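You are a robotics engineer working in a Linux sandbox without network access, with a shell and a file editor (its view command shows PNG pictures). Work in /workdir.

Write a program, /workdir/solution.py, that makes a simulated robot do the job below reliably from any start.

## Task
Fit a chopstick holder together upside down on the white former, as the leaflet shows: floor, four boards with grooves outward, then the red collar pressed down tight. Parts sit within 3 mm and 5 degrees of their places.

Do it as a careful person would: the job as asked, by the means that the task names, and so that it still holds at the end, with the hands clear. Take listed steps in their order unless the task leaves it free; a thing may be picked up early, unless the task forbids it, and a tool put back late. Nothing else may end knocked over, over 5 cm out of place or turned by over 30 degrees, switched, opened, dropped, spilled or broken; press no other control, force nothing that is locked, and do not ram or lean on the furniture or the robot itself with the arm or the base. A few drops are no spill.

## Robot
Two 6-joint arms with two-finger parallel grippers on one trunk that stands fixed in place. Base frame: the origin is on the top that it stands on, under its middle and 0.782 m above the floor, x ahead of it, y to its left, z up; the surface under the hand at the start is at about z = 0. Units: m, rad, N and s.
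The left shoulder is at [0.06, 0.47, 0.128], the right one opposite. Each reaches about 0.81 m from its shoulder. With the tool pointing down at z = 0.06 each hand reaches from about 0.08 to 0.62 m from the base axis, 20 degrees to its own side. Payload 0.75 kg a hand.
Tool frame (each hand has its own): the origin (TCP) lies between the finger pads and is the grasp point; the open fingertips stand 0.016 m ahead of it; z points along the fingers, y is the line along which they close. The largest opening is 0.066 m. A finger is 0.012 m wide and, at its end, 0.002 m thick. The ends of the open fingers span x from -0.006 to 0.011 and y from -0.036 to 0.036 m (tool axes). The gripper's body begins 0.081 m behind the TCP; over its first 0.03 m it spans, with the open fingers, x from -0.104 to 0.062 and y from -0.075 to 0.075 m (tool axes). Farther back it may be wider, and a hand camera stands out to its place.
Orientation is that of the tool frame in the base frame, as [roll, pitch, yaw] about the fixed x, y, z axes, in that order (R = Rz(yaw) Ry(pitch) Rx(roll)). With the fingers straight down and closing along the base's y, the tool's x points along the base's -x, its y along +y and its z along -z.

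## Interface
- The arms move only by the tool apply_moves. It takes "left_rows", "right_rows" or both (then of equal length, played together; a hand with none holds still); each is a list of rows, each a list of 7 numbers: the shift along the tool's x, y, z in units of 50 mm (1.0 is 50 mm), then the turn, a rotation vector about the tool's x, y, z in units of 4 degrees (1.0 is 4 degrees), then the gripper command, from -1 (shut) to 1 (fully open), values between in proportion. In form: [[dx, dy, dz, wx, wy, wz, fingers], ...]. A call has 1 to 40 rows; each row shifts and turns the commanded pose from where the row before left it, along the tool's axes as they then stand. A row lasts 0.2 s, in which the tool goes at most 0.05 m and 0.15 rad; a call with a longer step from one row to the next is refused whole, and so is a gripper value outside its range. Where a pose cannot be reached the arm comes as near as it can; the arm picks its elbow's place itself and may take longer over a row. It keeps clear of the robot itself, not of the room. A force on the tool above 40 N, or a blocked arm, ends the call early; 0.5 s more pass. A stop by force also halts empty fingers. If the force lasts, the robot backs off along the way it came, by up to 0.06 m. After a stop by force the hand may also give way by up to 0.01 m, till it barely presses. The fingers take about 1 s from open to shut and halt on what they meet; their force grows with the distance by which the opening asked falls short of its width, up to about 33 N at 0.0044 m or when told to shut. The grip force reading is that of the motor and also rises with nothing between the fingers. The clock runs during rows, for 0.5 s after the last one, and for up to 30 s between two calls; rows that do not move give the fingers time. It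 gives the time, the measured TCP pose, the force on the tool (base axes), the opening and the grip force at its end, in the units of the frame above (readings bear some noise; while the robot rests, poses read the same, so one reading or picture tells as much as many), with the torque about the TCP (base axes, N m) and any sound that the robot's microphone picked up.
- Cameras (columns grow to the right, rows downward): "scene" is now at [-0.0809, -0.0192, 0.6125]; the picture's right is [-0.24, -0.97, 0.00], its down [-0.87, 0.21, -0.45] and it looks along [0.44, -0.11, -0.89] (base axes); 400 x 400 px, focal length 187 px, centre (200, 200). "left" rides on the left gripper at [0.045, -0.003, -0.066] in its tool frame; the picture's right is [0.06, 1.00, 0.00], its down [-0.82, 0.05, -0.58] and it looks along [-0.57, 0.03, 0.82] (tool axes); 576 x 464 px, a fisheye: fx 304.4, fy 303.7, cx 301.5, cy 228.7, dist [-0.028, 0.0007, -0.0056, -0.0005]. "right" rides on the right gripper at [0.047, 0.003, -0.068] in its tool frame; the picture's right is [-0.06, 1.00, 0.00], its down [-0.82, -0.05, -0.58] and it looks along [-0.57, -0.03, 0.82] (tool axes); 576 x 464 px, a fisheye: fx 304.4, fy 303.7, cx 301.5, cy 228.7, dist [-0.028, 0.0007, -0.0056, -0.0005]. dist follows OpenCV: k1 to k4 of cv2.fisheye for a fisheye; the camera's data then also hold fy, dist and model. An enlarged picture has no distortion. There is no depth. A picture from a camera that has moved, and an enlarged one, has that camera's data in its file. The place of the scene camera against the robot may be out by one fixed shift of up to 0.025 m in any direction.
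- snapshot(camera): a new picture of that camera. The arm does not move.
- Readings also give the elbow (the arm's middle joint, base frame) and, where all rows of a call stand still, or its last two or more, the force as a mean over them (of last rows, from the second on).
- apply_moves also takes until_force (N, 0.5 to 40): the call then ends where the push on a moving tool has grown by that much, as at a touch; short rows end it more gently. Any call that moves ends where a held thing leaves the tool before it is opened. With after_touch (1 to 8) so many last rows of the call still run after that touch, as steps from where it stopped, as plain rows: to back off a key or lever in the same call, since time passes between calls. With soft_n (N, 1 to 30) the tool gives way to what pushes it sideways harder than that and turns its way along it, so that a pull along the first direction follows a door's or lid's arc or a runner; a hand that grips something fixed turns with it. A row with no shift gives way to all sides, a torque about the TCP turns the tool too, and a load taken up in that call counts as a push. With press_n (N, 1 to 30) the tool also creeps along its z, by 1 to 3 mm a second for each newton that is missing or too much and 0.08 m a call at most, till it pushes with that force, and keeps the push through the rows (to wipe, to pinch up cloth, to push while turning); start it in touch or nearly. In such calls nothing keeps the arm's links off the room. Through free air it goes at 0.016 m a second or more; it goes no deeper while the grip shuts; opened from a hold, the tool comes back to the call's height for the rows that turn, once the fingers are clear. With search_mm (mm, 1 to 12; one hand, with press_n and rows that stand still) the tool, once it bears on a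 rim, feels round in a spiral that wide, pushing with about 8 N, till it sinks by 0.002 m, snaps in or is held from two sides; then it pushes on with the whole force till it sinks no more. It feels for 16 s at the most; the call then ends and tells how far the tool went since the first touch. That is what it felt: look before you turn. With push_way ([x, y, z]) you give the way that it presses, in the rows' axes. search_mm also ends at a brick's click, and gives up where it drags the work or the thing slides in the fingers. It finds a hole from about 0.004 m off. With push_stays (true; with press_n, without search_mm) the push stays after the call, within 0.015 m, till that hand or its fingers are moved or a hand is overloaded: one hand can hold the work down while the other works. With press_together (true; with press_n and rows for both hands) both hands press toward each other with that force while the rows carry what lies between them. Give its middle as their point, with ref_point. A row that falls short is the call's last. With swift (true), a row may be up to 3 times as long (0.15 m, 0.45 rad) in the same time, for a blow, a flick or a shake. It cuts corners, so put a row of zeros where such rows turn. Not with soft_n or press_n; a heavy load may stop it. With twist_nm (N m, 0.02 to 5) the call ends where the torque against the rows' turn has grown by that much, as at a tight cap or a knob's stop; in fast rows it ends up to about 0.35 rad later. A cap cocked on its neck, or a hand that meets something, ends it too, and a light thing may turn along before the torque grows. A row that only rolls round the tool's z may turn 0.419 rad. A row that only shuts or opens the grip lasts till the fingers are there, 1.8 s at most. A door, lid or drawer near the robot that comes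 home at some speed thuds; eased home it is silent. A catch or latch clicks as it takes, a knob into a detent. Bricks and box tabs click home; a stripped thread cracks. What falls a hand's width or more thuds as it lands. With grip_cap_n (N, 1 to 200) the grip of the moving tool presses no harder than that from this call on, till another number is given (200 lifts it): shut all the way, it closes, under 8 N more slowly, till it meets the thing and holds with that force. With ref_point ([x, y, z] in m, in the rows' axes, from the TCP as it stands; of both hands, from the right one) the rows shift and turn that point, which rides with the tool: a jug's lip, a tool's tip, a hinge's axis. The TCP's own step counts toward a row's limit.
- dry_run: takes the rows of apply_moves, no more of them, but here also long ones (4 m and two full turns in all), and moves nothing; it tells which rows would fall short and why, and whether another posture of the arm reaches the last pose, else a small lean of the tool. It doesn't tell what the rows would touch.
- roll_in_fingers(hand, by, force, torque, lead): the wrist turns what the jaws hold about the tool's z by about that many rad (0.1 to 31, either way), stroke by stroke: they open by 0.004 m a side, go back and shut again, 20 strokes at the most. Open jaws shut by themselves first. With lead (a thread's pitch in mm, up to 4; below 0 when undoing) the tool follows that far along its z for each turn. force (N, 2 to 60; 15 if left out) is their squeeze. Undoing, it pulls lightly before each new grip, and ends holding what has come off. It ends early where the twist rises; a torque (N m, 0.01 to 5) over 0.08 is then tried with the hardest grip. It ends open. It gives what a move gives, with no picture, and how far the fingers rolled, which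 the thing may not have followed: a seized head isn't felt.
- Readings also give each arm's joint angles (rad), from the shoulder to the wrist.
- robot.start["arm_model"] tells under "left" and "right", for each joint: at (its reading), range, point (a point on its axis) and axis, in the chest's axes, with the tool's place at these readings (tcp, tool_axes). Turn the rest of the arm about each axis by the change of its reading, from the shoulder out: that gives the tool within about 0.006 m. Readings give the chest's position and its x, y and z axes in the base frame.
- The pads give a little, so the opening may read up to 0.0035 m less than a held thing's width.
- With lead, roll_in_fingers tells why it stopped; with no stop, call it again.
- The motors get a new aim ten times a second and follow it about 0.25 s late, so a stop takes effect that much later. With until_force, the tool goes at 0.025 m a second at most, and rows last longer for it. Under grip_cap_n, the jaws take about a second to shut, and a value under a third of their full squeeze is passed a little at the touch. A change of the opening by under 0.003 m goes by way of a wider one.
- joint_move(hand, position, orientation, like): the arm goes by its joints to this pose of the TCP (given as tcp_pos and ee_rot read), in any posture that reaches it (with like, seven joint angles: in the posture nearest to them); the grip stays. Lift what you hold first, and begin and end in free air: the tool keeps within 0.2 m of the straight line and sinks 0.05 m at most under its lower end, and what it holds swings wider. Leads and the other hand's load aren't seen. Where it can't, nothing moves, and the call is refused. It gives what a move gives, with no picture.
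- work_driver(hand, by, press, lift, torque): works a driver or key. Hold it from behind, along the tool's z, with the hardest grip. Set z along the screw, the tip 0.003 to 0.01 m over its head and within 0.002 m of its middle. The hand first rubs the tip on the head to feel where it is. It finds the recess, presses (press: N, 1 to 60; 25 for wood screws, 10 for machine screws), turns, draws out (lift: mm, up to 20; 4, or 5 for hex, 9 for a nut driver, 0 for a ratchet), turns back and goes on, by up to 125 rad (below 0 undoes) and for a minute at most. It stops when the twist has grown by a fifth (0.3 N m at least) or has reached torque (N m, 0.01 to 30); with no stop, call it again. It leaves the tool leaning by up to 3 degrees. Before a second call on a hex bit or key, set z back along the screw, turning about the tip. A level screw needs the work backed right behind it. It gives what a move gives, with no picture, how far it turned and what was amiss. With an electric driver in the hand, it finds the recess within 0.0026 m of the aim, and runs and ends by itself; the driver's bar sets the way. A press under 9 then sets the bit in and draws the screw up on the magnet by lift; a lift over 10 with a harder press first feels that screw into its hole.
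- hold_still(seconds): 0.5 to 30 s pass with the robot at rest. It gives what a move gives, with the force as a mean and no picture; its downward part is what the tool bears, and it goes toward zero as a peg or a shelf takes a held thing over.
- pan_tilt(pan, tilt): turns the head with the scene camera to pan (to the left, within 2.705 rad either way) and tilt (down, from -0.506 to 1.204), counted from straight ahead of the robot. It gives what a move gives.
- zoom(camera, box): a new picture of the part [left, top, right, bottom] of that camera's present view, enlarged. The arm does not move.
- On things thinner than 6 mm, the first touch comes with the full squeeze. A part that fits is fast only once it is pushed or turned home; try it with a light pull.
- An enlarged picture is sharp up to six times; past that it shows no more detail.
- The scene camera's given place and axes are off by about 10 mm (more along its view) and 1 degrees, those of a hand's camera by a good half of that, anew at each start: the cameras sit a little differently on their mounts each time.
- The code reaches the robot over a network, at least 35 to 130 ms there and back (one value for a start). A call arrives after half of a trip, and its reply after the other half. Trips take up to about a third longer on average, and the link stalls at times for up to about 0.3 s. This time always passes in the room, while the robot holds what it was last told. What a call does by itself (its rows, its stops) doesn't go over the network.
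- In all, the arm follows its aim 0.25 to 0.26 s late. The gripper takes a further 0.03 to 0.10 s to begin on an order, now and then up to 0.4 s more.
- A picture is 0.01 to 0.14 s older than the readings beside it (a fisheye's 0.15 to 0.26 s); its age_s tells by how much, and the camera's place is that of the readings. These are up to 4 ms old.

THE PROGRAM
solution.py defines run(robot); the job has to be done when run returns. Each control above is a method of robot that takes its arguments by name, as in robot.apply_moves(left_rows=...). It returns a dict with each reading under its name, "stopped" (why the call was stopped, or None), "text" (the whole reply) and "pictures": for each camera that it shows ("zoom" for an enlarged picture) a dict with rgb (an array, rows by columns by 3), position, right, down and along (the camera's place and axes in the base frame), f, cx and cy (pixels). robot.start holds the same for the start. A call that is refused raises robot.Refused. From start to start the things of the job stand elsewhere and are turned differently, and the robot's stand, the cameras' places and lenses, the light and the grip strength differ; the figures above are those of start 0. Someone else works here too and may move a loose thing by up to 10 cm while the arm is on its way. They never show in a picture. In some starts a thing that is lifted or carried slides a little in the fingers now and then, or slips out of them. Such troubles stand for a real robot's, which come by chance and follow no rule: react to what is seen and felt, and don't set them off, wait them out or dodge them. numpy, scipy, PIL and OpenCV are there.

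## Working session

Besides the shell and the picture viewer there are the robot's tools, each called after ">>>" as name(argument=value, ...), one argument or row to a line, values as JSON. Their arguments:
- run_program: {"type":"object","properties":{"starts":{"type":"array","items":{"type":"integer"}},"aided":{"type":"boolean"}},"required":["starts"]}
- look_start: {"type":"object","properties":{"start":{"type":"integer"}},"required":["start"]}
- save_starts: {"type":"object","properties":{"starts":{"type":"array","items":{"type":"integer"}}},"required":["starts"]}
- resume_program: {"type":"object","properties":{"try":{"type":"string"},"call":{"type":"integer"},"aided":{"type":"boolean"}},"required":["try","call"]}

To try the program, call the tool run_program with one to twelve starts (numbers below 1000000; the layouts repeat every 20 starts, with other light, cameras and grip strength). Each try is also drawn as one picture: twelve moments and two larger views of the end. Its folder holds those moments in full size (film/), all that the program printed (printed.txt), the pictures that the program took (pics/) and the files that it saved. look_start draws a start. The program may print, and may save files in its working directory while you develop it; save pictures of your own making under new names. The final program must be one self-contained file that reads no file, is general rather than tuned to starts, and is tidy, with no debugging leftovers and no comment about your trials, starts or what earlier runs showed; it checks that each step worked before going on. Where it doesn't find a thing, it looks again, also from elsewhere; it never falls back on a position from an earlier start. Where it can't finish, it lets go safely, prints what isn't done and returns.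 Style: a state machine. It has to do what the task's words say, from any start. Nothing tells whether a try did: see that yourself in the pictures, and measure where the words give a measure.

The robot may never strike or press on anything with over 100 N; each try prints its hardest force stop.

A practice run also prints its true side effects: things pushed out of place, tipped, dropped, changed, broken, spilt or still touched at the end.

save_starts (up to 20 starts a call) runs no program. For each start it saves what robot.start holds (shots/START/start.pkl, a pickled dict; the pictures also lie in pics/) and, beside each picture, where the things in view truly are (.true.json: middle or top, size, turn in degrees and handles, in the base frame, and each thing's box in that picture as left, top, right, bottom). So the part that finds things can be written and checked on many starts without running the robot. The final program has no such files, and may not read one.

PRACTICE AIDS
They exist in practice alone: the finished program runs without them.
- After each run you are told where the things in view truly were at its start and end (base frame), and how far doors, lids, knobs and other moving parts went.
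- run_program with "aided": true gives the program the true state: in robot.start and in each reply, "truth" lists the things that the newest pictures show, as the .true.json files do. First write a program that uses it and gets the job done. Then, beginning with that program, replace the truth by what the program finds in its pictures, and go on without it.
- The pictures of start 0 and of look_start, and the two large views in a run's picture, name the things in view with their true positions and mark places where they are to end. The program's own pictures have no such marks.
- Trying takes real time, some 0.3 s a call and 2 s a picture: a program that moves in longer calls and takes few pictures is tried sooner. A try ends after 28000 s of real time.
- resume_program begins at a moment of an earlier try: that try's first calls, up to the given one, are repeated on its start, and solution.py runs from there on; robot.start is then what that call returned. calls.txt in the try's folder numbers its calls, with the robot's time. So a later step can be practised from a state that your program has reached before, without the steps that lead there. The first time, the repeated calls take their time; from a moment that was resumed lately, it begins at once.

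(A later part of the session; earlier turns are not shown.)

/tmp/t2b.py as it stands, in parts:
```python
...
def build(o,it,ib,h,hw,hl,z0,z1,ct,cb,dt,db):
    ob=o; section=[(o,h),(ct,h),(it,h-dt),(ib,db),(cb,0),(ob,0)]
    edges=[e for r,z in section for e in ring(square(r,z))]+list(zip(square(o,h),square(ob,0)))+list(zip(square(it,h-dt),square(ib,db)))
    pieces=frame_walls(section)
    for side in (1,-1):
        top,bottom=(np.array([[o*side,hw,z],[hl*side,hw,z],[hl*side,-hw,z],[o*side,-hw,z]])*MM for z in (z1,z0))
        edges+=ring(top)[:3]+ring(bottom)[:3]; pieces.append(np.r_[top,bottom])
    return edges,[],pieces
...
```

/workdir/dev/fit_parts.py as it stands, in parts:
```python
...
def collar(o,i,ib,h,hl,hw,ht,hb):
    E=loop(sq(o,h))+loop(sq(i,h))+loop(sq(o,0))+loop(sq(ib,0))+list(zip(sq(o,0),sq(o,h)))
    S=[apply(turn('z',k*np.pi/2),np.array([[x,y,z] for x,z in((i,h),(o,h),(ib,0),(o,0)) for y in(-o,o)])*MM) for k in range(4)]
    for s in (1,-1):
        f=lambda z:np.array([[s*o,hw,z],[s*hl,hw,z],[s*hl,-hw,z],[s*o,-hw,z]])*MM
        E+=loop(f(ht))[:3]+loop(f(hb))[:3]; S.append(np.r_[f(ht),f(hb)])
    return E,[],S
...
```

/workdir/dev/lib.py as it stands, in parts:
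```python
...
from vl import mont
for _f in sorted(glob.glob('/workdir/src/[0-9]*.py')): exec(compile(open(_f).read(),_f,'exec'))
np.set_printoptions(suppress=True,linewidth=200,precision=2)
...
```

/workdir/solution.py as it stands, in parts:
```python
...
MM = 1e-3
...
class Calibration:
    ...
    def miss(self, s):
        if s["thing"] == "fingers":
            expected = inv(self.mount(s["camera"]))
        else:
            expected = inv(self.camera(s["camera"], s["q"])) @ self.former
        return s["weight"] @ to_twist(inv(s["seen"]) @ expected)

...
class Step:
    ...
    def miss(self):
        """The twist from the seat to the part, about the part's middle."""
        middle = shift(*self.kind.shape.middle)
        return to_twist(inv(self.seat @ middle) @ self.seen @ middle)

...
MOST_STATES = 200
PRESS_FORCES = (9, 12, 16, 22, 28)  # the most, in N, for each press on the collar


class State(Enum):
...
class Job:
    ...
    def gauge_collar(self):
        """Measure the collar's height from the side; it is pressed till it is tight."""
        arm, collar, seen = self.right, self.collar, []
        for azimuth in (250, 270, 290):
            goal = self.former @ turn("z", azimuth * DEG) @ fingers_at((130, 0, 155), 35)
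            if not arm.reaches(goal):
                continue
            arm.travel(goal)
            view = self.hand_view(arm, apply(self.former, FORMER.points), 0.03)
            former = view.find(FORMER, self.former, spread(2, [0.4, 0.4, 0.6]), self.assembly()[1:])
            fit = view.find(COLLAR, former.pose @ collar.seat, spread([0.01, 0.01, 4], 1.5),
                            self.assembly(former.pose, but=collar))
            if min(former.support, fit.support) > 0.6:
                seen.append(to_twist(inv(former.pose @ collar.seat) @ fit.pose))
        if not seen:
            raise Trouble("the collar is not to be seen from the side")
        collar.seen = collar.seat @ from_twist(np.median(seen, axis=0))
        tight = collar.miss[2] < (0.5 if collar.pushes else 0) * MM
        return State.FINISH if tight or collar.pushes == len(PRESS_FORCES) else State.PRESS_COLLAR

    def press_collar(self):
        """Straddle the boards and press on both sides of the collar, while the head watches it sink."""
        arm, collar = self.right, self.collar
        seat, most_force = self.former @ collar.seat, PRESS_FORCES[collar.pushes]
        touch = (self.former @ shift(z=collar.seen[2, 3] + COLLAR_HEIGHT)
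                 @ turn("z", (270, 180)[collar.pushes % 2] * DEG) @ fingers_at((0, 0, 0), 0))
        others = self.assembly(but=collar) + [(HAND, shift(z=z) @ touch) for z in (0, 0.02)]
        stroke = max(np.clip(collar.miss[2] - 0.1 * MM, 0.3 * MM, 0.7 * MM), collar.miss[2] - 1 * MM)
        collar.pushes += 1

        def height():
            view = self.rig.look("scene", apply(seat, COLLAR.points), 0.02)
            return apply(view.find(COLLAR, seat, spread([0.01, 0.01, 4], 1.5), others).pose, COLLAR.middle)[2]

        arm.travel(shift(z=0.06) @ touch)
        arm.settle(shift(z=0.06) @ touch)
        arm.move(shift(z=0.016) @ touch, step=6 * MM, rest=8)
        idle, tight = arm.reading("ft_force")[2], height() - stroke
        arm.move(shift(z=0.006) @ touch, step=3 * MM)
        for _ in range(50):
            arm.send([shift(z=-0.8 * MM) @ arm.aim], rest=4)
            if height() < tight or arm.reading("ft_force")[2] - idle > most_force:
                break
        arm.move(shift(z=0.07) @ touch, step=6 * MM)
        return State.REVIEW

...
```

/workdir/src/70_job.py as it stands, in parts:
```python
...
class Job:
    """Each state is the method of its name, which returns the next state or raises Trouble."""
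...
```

View /tmp/m.png

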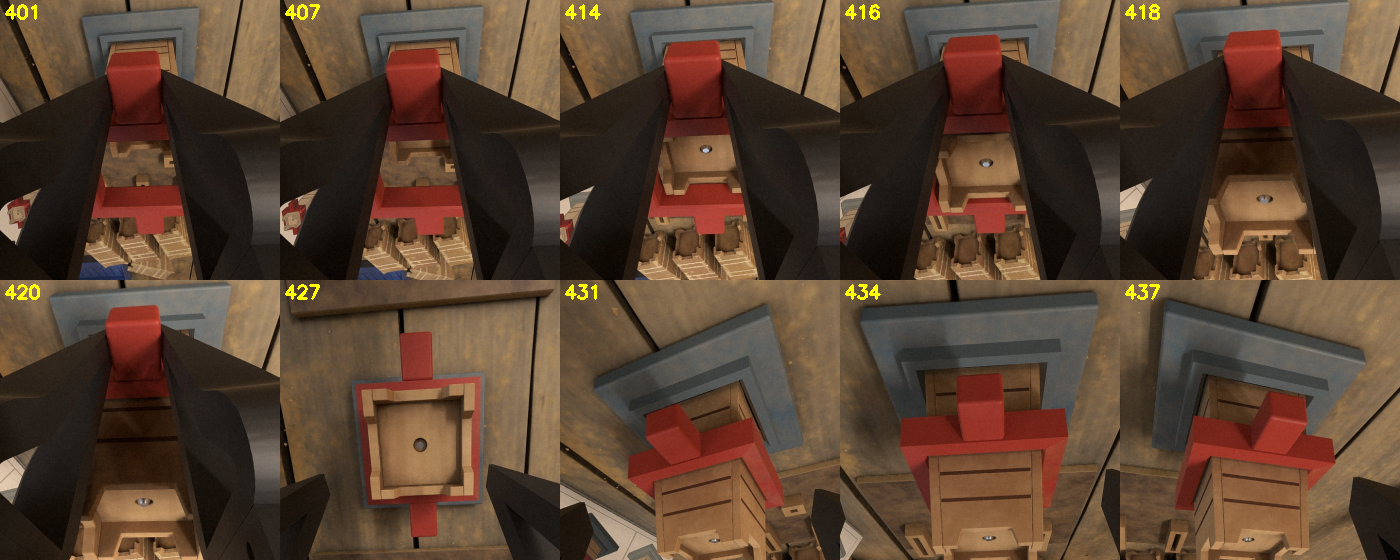

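```bash
cd /workdir && cat dev/hooks.py | head -90; ls runs/048_start* -d; ls runs/048_start236; cat dev/mkres.py | head -50
```

```text
# ---- development hooks
import pickle as _pk, time as _tm
np.set_printoptions(suppress=True, linewidth=200, precision=2)
_LOG=[]; _MOVES=[]; _TRUTH=[]
def sh(T):
    v=to_twist(T); return '['+' '.join('%.1f'%a for a in v[:3]*1e3)+' | '+' '.join('%.1f'%a for a in np.degrees(v[3:]))+']'
def _name(shape):
    return next((k for k,v in globals().items() if v is shape),'fingers')
_look=Rig.look
def _look2(self,camera,*a,**k):
    v=_look(self,camera,*a,**k); v.n=len(_LOG)
    _LOG.append(dict(truth=_TRUTH[-1],cam=camera,call=self.robot._n,f=v.f,cx=v.centre[0]+.5,cy=v.centre[1]+.5,pose=v.pose.copy(),joints=v.joints,fits=[],tag=getattr(self,'tag',''),x=self.calibration.x.copy(),mounts=self.calibration.mounts,former=self.calibration.former,
       state={k:w for k,w in self.state.items() if k not in('pictures','text')}))
    return v
Rig.look=_look2
_find=View.find
def _find2(self,shape,expected,sigma,others=(),pivot=None,**k):
    f=_find(self,shape,expected,sigma,others,pivot,**k)
    _LOG[self.n]['fits'].append(dict(shape=_name(shape),expected=expected,sigma=sigma,others=[(_name(s),T) for s,T in others],pivot=pivot,pose=self.pose.copy(),in_camera=f.in_camera,support=f.support,information=f.information,mask=np.packbits(self.masked)))
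    print('    . pic',self.n,self.camera,_name(shape),'sup %.2f'%f.support,'d',sh(inv(expected)@f.pose))
    return f
View.find=_find2
_send=Arm.send
def _send2(self,*a,**k):
    q0=self.joints; a0=self.linkage.joints(self.aim)
    try: r=_send(self,*a,**k)
    except Trouble:
        print('    ! call',self.rig.robot._n,self.name,'at',sh(self.pose),[l for l in self.rig.state['text'].split('\n') if not l.startswith(('t:','left_','right_','chest','head'))]); raise
    st=self.rig.state
    if self.rig.tag=='press_collar': print('    press z %.1f aim %.1f'%(apply(self.pose,FINGERTIP)[2]*1e3,(self.aim[2,3]-self.read_pose()[2,3])*1e3),self.reading('ft_force'),self.opening)
    _MOVES.append(dict(hand=self.name,call=self.rig.robot._n,q0=q0,a0=a0,aims=np.array([self.linkage.joints(T) for T in a[0]]),a1=self.linkage.joints(self.aim),q1=self.joints,force=self.reading('ft_force'),opening=self.opening,tag=getattr(self.rig,'tag','')))
    extra=[l for l in st['text'].split('\n') if not any(l.startswith(w) for w in('t:','left_','right_','chest','head','left joints','right joints','stops so far'))]
    if r or extra: print('    ! call',self.rig.robot._n,self.name,r,extra)
    return r
Arm.send=_send2
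_settle=Arm.settle
def _settle2(self,goal,points=(FINGERTIP,),*a,**k):
    n=self.rig.robot._n; o=self.off(goal,points); r=_settle(self,goal,points,*a,**k)
    print('    ~ settle',self.name,'%.1f -> %.1f in %d'%(o*1e3,self.off(goal,points)*1e3,self.rig.robot._n-n),'call',self.rig.robot._n); return r
Arm.settle=_settle2
_grip=Arm.grip
def _grip2(self,*a,**k):
    T=self.pose; r=_grip(self,*a,**k)
    print('    # grip',self.name,'%.1f'%(self.opening*1e3),'F',self.reading('grasp_force'),'moved',sh(inv(T)@self.pose),'call',self.rig.robot._n); return r
Arm.grip=_grip2
def _wrap_state(name):
    f=getattr(Job,name)
    def g(self):
        self.rig.tag=name; print('>>',name,self.step.name if self.step else '','call',self.rig.robot._n,'pic',len(_LOG),'t',self.rig.state['t'])
        try: return f(self)
        finally:
            if name=='review': print('   REVIEW',' '.join('[%.1f %.1f %.1f|%.1f %.1f %.1f]'%(*(s.miss[:3]*1e3),*np.degrees(s.miss[3:])) for s in self.steps if s.seen is not None))
            if name=='gauge_collar': print('   GAUGE centre %.2f'%(apply(self.collar.seen,COLLAR.middle)[2]*1e3),np.degrees(self.collar.miss[3:]),[t.get('centre') for t in _TRUTH[-1] if 'collar' in t['name']])
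            if name=='survey': print('   LOOSE',[(_name(p.kind.shape),sh(p.pose),bool(p.odd)) for p in self.loose])
    setattr(Job,name,g)
for _s in State:
    _wrap_state(_s.name.lower())
_ml=Job.measure_load
def _ml2(self,arm,*a):
    A=arm.load.in_hand; _ml(self,arm,*a); B=arm.load.in_hand
    d=apply(inv(B),FINGERTIP)-apply(inv(A),FINGERTIP); r=to_twist(inv(A)@B)[3:]
    if norm(d)>2.5e-3 or norm(r)>2.5*DEG: print('   SLID',_name(arm.load.shape),'pic',len(_LOG)-1,d*1e3,np.degrees(r),'tips now',apply(inv(B),FINGERTIP)*1e3)
Job.measure_load=_ml2
_loc=Job.locate
def _loc2(self,arm):
    F=_loc(self,arm); print('    = held vs seat',sh(inv(F@self.step.seat)@arm.load_pose),arm.reading('ft_force')); return F
Job.locate=_loc2
_run=run
def run(robot):
    t=_tm.process_time()
    z=robot.zoom
    def zoom(**k):
        r=z(**k); _TRUTH.append(r.get('truth') or []); return r
    robot.zoom=zoom
    import sys; sys.stdout=open('out.txt','w',buffering=1)
    try: _run(robot)
    finally:
        _pk.dump(_LOG,open('views.pkl','wb')); _pk.dump(_MOVES,open('moves.pkl','wb')); print('cpu %.0f s, %d pictures'%(_tm.process_time()-t,len(_LOG)))
runs/048_start221
runs/048_start223
runs/048_start225
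runs/048_start226
runs/048_start230
runs/048_start233
runs/048_start236
runs/048_start237
calls.txt
film
film.png
moves.pkl
out.txt
pics
printed.txt
solution.py
views.pkl
"""mkres.py RUN PIC : stub that restores the calibration of a run, with all parts on the former -> /tmp/res.py"""
import sys,pickle
e=pickle.load(open('/workdir/runs/%s/views.pkl'%sys.argv[1],'rb'))[int(sys.argv[2])]
open('/tmp/res.py','w').write(f'''

def _restore(self):
    c=self.rig.calibration; self.rig.tag='resume'
    c.mounts={{k:np.array(v) for k,v in { {k:v.tolist() for k,v in e['mounts'].items()} }.items()}}
    c.x=np.array({e['x'].tolist()}); self.former=self.former_seen=np.array({e['former'].tolist()})
    self.calibrated=set(self.arms)
    for s in self.steps: s.seen=s.seat
    return State.GAUGE_COLLAR
Job.calibrate=_restore
_ri=Rig.__init__
def _ri2(self,robot):
    for c in ('left','right','scene'): robot.start['pictures'].update(robot.snapshot(camera=c)['pictures'])
    _ri(self,robot)
Rig.__init__=_ri2
''')
```

```bash
cd /workdir
cp -r src /tmp/src_050; cp solution.py /tmp/solution_050.py
python3 - <<'E'
import glob,re
for f in sorted(glob.glob('/workdir/runs/048_*/out.txt')+glob.glob('/workdir/runs/033_*/out.txt')+glob.glob('/workdir/runs/037_*/out.txt')):
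    s=f.split('/')[-2]+' '
    for l in open(f):
        if 'GAUGE' in l: s+=' G'+l.split()[2]+' '; base=None; k=0
        m=re.match(r'\s+press z (\S+) aim (\S+) \[(.*?)\]',l)
        if m:
            z=float(m[1]); F=float(m[3].split()[2])
            if z<105:
                if base is None: base=F
                s+=' %.1f:%.1f'%(z,F-base)
    print(s)
E
```

```text
033_start400  G71.94  95.1:0.0 85.4:0.0 84.3:-0.4 82.8:-0.6 81.9:-0.6 81.4:0.3 80.7:0.0 80.2:2.9 79.9:3.8 G70.54 
033_start401  G72.02  96.7:0.0 87.6:-0.6 85.7:0.2 84.4:-1.2 83.9:-0.8 83.7:-1.1 82.3:-0.4 81.9:0.3 81.1:0.2 80.8:1.3 80.6:2.4 80.2:4.4 G71.06 
033_start402  G71.31  92.6:0.0 84.6:1.1 82.9:1.0 81.1:1.0 80.6:1.7 80.3:0.8 80.0:2.8 79.4:3.5 G71.03 
033_start403  G70.79 
033_start405  G71.93  96.4:0.0 86.7:0.6 85.9:1.0 83.8:0.2 82.6:0.8 82.2:0.1 80.9:0.4 80.7:1.1 80.5:2.8 80.3:3.9 79.8:7.1 G70.91 
033_start406  G71.03  93.5:0.0 84.6:-0.2 82.8:0.6 81.4:-0.4 80.9:-0.6 80.6:0.9 80.4:2.7 G70.79 
033_start407  G71.86  95.6:0.0 87.2:-0.5 85.6:-0.4 85.1:-1.7 84.0:-0.6 82.9:-0.2 82.0:-0.8 81.6:0.1 80.7:3.3 G71.04 
033_start408  G71.54  95.6:0.0 85.9:0.7 84.8:-1.2 84.1:-0.3 83.8:0.1 81.9:0.4 81.4:0.6 80.9:0.5 80.2:1.7 79.8:2.8 79.6:4.2 79.4:4.9 G70.65 
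033_start409  G71.74  94.4:0.0 85.2:0.5 83.8:0.9 83.4:0.4 82.8:1.0 81.7:0.2 81.0:1.6 80.8:2.8 80.5:3.2 80.4:4.8 G70.90 
033_start412  G71.09  94.4:0.0 83.0:-0.6 82.3:-0.5 82.0:-0.4 81.3:-0.4 80.6:0.4 80.2:-0.1 79.7:3.3 79.3:6.1 G70.63 
033_start416  G72.22  95.5:0.0 86.8:0.1 85.4:0.2 84.0:-0.2 83.1:0.4 81.8:-0.2 81.0:-0.2 80.6:0.6 80.3:2.8 80.0:4.3 G70.93 
033_start417  G71.10  95.3:0.0 86.3:-0.8 85.1:-0.6 84.3:-0.6 83.5:-0.6 82.2:-0.6 81.4:-0.6 80.4:-1.4 79.9:1.2 79.5:3.2 79.3:4.9 G70.71 
048_start221 
048_start223  G71.98  94.6:0.0 85.3:-0.1 83.3:-0.2 82.8:-0.9 80.4:1.2 80.2:1.2 79.9:1.4 79.8:1.8 G71.09 
048_start225  G72.28  95.6:0.0 86.1:-0.2 85.3:-1.0 84.9:0.2 82.3:0.5 81.9:-0.9 81.5:-1.0 80.8:0.5 80.6:3.0 80.4:3.0 80.2:4.6 80.0:5.7 G71.37  95.0:0.0 86.3:0.1 84.9:0.6 83.2:0.0 82.7:0.0 81.5:0.2 81.2:-0.2 80.3:1.9 80.1:1.4 79.8:2.0 79.6:5.4 79.4:5.8 G69.87 
048_start226  G72.10  94.5:0.0 84.9:0.5 84.1:-0.1 82.4:0.7 81.4:1.3 81.0:0.8 80.5:1.1 80.1:3.5 79.8:5.0 79.6:4.8 G71.37  95.9:0.0 85.1:0.1 83.9:-0.5 83.0:0.2 82.5:0.0 80.1:-0.5 79.7:1.2 79.3:3.5 79.2:3.3 79.0:5.0 G70.79 
048_start230  G70.88  94.3:0.0 84.7:-0.2 83.3:-1.1 82.9:-0.6 81.0:-0.8 80.3:-1.5 79.6:1.1 79.2:3.5 G70.51 
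048_start233  G72.00  96.4:0.0 87.0:-0.3 85.8:-0.6 85.3:-0.9 82.2:-0.3 81.1:-0.5 80.7:0.2 80.5:-0.1 80.3:2.8 80.2:1.7 G70.80 
048_start236  G71.01  94.1:0.0 85.6:-0.4 84.1:-1.5 82.9:-1.3 82.3:-1.4 81.3:-0.3 80.6:0.8 80.2:1.5 79.9:3.2 79.7:5.0 G70.33 
048_start237  G71.80  94.8:0.0 85.5:0.1 84.5:0.1 84.0:-1.4 82.5:-0.1 82.1:0.3 80.6:0.5 80.4:1.5 80.1:2.8 80.0:4.0 G70.64 
```

```bash
cd /workdir && grep -n "PRESS_FORCES" src/*.py && cat tools/build.sh && python3 - <<'E'
import glob
def rep(old,new):
    hits=[f for f in glob.glob('/workdir/src/[0-9]*.py') if old in open(f).read()]
    assert len(hits)==1,(old,hits)
    s=open(hits[0]).read(); assert s.count(old)==1
    open(hits[0],'w').write(s.replace(old,new))
rep('''for each press on the collar
''','''for each press on the collar
LIGHT_PRESS = 2.5  # for a collar that has slid all the way down by itself
''')
rep('''        tight = collar.miss[2] < (0.5 if collar.pushes else 0) * MM
''','''        tight = collar.pushes > 0 and collar.miss[2] < 0.5 * MM
''')
rep('''        seat, most_force = self.former @ collar.seat, PRESS_FORCES[collar.pushes]
''','''        seat = self.former @ collar.seat
        most_force = PRESS_FORCES[collar.pushes] if collar.miss[2] > 0 else LIGHT_PRESS
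''')
E
for r in 048_start236 048_start230 048_start225 033_start403; do echo $r; grep -n ">> gauge\|GAUGE\|>> finish" runs/$r/out.txt | tail -3; done
python3 dev/mkres.py 048_start236 -1 && bash tools/build.sh /tmp/res.py dev/hooks.py && tail -3 solution.py | cut -c1-150
```

```text
src/70_job.py:19:PRESS_FORCES = (9, 12, 16, 22, 28)  # the most, in N, for each press on the collar
src/70_job.py:771:        return State.FINISH if tight or collar.pushes == len(PRESS_FORCES) else State.PRESS_COLLAR
src/70_job.py:776:        seat, most_force = self.former @ collar.seat, PRESS_FORCES[collar.pushes]
#!/bin/bash
# build.sh [extra files...]  -> solution.py
cd /workdir; cat src/[0-9]*.py "$@" > solution.py; python3 -m py_compile solution.py && wc -l solution.py
048_start236
2575:>> gauge_collar  call 1019 pic 391 t 1583.4
2582:   GAUGE centre 70.33 [ 0.06 -0.41 -0.21] [[0.326, -0.156, 0.07]]
2583:>> finish  call 1028 pic 394 t 1597.0
048_start230
1946:>> gauge_collar  call 871 pic 303 t 1282.0
1953:   GAUGE centre 70.51 [ 0.11 -0.89  0.09] [[0.325, -0.15, 0.071]]
1954:>> finish  call 880 pic 306 t 1295.0
048_start225
2348:>> gauge_collar  call 966 pic 315 t 1527.2
2355:   GAUGE centre 69.87 [-0.29 -0.66  0.08] [[0.275, -0.1, 0.07]]
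2356:>> finish  call 975 pic 318 t 1541.2
033_start403
604:>> gauge_collar  call 439 pic 111 t 663.1
611:   GAUGE centre 70.79 [-0.23 -0.35  0.06] []
612:>> finish  call 448 pic 114 t 677.4
2043 solution.py
    try: _run(robot)
    finally:
        _pk.dump(_LOG,open('views.pkl','wb')); _pk.dump(_MOVES,open('moves.pkl','wb')); print('cpu %.0f s, %d pictures'%(_tm.process_time()-t,len(_LOG
```

```bash
cd /workdir && cat > dev/again.py <<'E'

_g0=Job.gauge_collar
_left=[3]
def _g1(self):
    if _left[0]: self.collar.pushes=0; _left[0]-=1
    return _g0(self)
Job.gauge_collar=_g1
E
bash tools/build.sh /tmp/res.py dev/again.py dev/hooks.py; tail -3 runs/048_start236/calls.txt; tail -3 runs/048_start230/calls.txt
```

```text
2050 solution.py
1027 1597.1 s zoom
1028 1598.3 s joint_move
1029 1604.0 s apply_moves
879 1295.0 s zoom
880 1296.1 s joint_move
881 1301.5 s apply_moves
```

>>> resume_program(
  try="048_start236",
  call=1029,
  aided=true,
)

```text
start 236: the program ran to its end; ended at 1777 s after 128 calls; force stops 0; side effects: none; picture: runs/051_start236/film.png
truly, at the start (base frame, m): narrow side board middle [0.243, 0.083, 0.068], turned -88.0 degrees; narrow side board middle [0.42, -0.333, 0.068], turned -90.0 degrees; wide side board middle [0.402, 0.088, 0.068], turned -88.0 degrees; wide side board middle [0.323, 0.085, 0.068], turned -88.0 degrees; floor piece middle [0.271, -0.012, 0.028], turned -88.0 degrees; clamping collar middle [0.22, -0.373, 0.018], turned 108.0 degrees; gluing former middle [0.325, -0.15, 0.06], turned -90.0 degrees; parts board middle [0.319, 0.04, 0.014], turned -88.0 degrees; rough wooden holder middle [0.285, 0.27, 0.032], turned -160.0 degrees; rough wooden holder middle [0.37, 0.29, 0.032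], turned -162.0 degrees; holder leaflet middle [0.6, -0.107, 0.133], turned -86.0 degrees; rough wooden holder middle [0.455, 0.315, 0.032], turned -157.0 degrees; rough wooden holder middle [0.58, 0.25, 0.059], turned -62.0 degrees; parts board middle [0.335, -0.368, 0.014], turned -90.0 degrees; rough wooden holder middle [0.35, 0.44, 0.032], turned -110.0 degrees; rough wooden holder middle [0.525, -0.381, 0.059], turned -82.0 degrees
truly, at the end (base frame, m): narrow side board middle [0.324, -0.127, 0.073], turned -176.0 degrees; narrow side board middle [0.328, -0.186, 0.073], turned 4.0 degrees; wide side board middle [0.355, -0.154, 0.073], turned 94.0 degrees; wide side board middle [0.297, -0.158, 0.073], turned -86.0 degrees; floor piece middle [0.326, -0.156, 0.116], turned 94.0 degrees; clamping collar middle [0.326, -0.156, 0.07], turned 94.0 degrees; rough wooden holder middle [0.35, 0.44, 0.032], turned -110.0 degrees; rough wooden holder middle [0.285, 0.27, 0.032], turned -160.0 degrees; grinder switch middle [0.448, -0.596, 0.068], slid to -0.0 (shut 0.0, open 0.012); speed dial middle [0.339, -0.618, 0.025], turned to 90.0 degrees (shut 0.0, open 180.0); rough wooden holder middle [0.37, 0.29, 0.032], turned -162.0 degrees; angle grinder middle [0.414, -0.587, 0.034], turned -4.0 degrees; hand brush middle [0.32, 0.63, 0.039], turned -82.0 degrees; parts board middle [0.336, -0.368, 0.014], turned -90.0 degrees; rough wooden holder middle [0.455, 0.315, 0.032], turned -157.0 degrees; mounted sanding disc middle [0.535, -0.522, 0.05], turned -4.0 degrees
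truly, parts that move: grinder switch slides from 0 (shut) to 12 (open) mm: -0 at the start, -0 to -0 on the way, -0 at the end; sanding pad turns from 0 (shut) to 360 (open) degrees: -0 at the start, -0 to -0 on the way, -0 at the end; speed dial turns from 0 (shut) to 180 (open) degrees: 90 at the start, 90 to 90 on the way, 90 at the end
```

```bash
cd /workdir && d=$(ls -d runs/051*); echo $d; grep ">>\|GAUGE\|press z\|scene COLLAR\|Trouble\|holder\|Not in" $d/out.txt | cut -c1-130
```

```text
runs/051_start236
>> calibrate floor call 4 pic 0 t 1604.0
>> gauge_collar  call 4 pic 0 t 1604.0
   GAUGE centre 69.90 [-0.72 -0.88  0.75] [[0.326, -0.156, 0.07]]
>> press_collar  call 13 pic 3 t 1616.5
    press z 136.3 aim 2.5 [-0.9, -1.7, 0.5] 0.0659
    press z 136.4 aim 6.3 [-2.7, -3.4, -1.6] 0.0659
    press z 136.6 aim 14.2 [1.5, 1.6, -1.1] 0.0659
    press z 138.5 aim 12.7 [3.1, 3.1, 0.2] 0.0659
    press z 138.6 aim 12.2 [2.1, 3.1, -0.9] 0.0659
    press z 92.9 aim 2.3 [0.5, 0.0, 2.0] 0.0659
    . pic 3 scene COLLAR sup 0.46 d [0.1 -0.3 -3.9 | -1.7 -0.8 0.6]
    press z 83.1 aim 2.4 [0.6, 1.0, 2.7] 0.0659
    press z 82.2 aim 2.5 [-0.2, -0.5, 0.9] 0.0659
    . pic 4 scene COLLAR sup 0.46 d [0.2 -0.3 -3.7 | -1.7 -1.0 0.5]
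    press z 79.8 aim 4.1 [0.3, -0.1, 1.9] 0.0659
    . pic 5 scene COLLAR sup 0.43 d [0.1 -0.3 -3.9 | -1.7 -0.6 0.6]
    press z 79.5 aim 3.6 [1.2, 1.2, 5.3] 0.0659
    . pic 6 scene COLLAR sup 0.46 d [0.2 -0.2 -3.9 | -1.6 -1.2 0.5]
    press z 147.4 aim 15.4 [0.1, 0.2, -2.6] 0.0659
>> review  call 29 pic 7 t 1639.5
Trouble in REVIEW: the former is not where it was
>> recover  call 38 pic 10 t 1650.8
>> review  call 45 pic 12 t 1659.9
>> gauge_collar  call 48 pic 13 t 1666.1
   GAUGE centre 70.29 [-0.12 -0.92  0.07] [[0.326, -0.156, 0.07]]
>> press_collar  call 57 pic 16 t 1679.1
    press z 139.0 aim 2.4 [0.4, 0.7, 1.2] 0.0659
    press z 94.5 aim 3.0 [1.0, 0.5, 1.1] 0.0659
    . pic 16 scene COLLAR sup 0.86 d [0.1 -0.0 0.9 | -0.1 -0.5 -0.0]
    press z 84.1 aim 3.5 [0.6, 0.4, 1.3] 0.0659
    press z 82.7 aim 4.1 [-0.1, -0.4, 0.3] 0.0659
    . pic 17 scene COLLAR sup 0.86 d [0.1 -0.0 0.9 | -0.1 -0.5 -0.0]
    press z 82.1 aim 3.9 [-0.7, -1.0, 1.0] 0.0659
    . pic 18 scene COLLAR sup 0.87 d [0.1 -0.0 0.9 | -0.1 -0.5 -0.0]
    press z 81.7 aim 3.5 [-0.9, -0.7, 1.0] 0.0659
    . pic 19 scene COLLAR sup 0.87 d [0.1 -0.0 0.9 | -0.0 -0.6 -0.0]
    press z 80.8 aim 3.6 [0.0, 0.6, 1.2] 0.0659
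    . pic 20 scene COLLAR sup 0.87 d [0.1 -0.0 0.9 | -0.0 -0.5 -0.0]
    press z 80.4 aim 3.2 [-0.5, 0.3, 1.9] 0.0659
    . pic 21 scene COLLAR sup 0.87 d [0.1 -0.0 0.9 | -0.0 -0.6 -0.0]
    press z 79.8 aim 3.0 [0.4, 1.1, 2.1] 0.0659
    . pic 22 scene COLLAR sup 0.87 d [0.1 -0.0 0.9 | -0.0 -0.6 -0.0]
    press z 79.5 aim 2.5 [0.4, 0.4, 4.1] 0.0659
    . pic 23 scene COLLAR sup 0.87 d [0.1 -0.0 0.9 | -0.1 -0.5 -0.0]
    press z 146.7 aim 16.3 [-0.3, 0.3, -2.4] 0.0659
>> review  call 77 pic 24 t 1705.8
>> gauge_collar  call 80 pic 25 t 1708.8
   GAUGE centre 70.20 [ 0.   -0.71 -0.09] [[0.326, -0.156, 0.07]]
>> press_collar  call 89 pic 28 t 1721.7
    press z 139.1 aim 2.7 [0.7, -0.4, 0.6] 0.0659
    press z 138.1 aim 5.3 [-1.2, -1.0, 0.1] 0.0659
    press z 138.2 aim 7.0 [-2.6, -2.1, -1.5] 0.0659
    press z 94.9 aim 3.0 [0.3, 0.6, 1.8] 0.0659
    . pic 28 scene COLLAR sup 0.87 d [0.1 -0.0 0.9 | -0.1 -0.5 -0.0]
    press z 85.9 aim 2.0 [0.3, 0.4, 0.6] 0.0659
    press z 85.5 aim 1.6 [0.0, 0.2, 1.4] 0.0659
    . pic 29 scene COLLAR sup 0.86 d [0.1 -0.0 0.9 | -0.1 -0.5 -0.0]
    press z 83.5 aim 2.8 [1.1, 0.8, 1.6] 0.0659
    . pic 30 scene COLLAR sup 0.86 d [0.1 -0.0 0.9 | -0.1 -0.5 -0.0]
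    press z 83.1 aim 2.4 [-0.1, -0.7, 1.8] 0.0659
    . pic 31 scene COLLAR sup 0.86 d [0.1 -0.0 0.9 | -0.0 -0.5 -0.0]
    press z 82.1 aim 2.6 [-0.3, 0.5, 1.8] 0.0659
    . pic 32 scene COLLAR sup 0.86 d [0.1 -0.0 0.9 | -0.0 -0.5 -0.0]
    press z 81.7 aim 2.2 [-1.1, 0.0, 1.1] 0.0659
    . pic 33 scene COLLAR sup 0.86 d [0.1 -0.0 0.9 | -0.1 -0.5 -0.0]
    press z 81.0 aim 2.1 [1.3, 0.7, 2.7] 0.0659
    . pic 34 scene COLLAR sup 0.87 d [0.1 0.0 0.9 | 0.0 -0.5 -0.0]
    press z 79.7 aim 2.6 [0.2, 1.0, 2.9] 0.0659
    . pic 35 scene COLLAR sup 0.86 d [0.1 -0.0 0.9 | -0.1 -0.5 -0.0]
    press z 79.4 aim 2.1 [0.6, 1.1, 4.1] 0.0659
    . pic 36 scene COLLAR sup 0.87 d [0.1 -0.0 0.8 | -0.2 -0.5 -0.0]
    press z 79.3 aim 1.4 [-0.1, -0.3, 7.1] 0.0659
    . pic 37 scene COLLAR sup 0.87 d [0.1 -0.0 0.7 | -0.2 -0.5 -0.0]
    press z 146.4 aim 16.4 [0.3, 0.0, -2.4] 0.0659
>> review  call 115 pic 38 t 1754.1
>> gauge_collar  call 118 pic 39 t 1756.9
   GAUGE centre 69.95 [-0.24 -1.06  0.04] [[0.326, -0.156, 0.07]]
>> finish  call 127 pic 42 t 1769.9
The holder is fitted together.
```

```bash
cd /workdir && sed -i 's/^LIGHT_PRESS = 2.5  #/LIGHT_PRESS = 2  #/' src/70_job.py && bash tools/build.sh && diff /tmp/solution_050.py solution.py; awk 'length>120' solution.py | wc -l
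```

```text
1948 solution.py
1113a1114
> LIGHT_PRESS = 2  # for a collar that has slid all the way down by itself
1864c1865
<         tight = collar.miss[2] < (0.5 if collar.pushes else 0) * MM
---
>         tight = collar.pushes > 0 and collar.miss[2] < 0.5 * MM
1870c1871,1872
<         seat, most_force = self.former @ collar.seat, PRESS_FORCES[collar.pushes]
---
>         seat = self.former @ collar.seat
>         most_force = PRESS_FORCES[collar.pushes] if collar.miss[2] > 0 else LIGHT_PRESS
0
```

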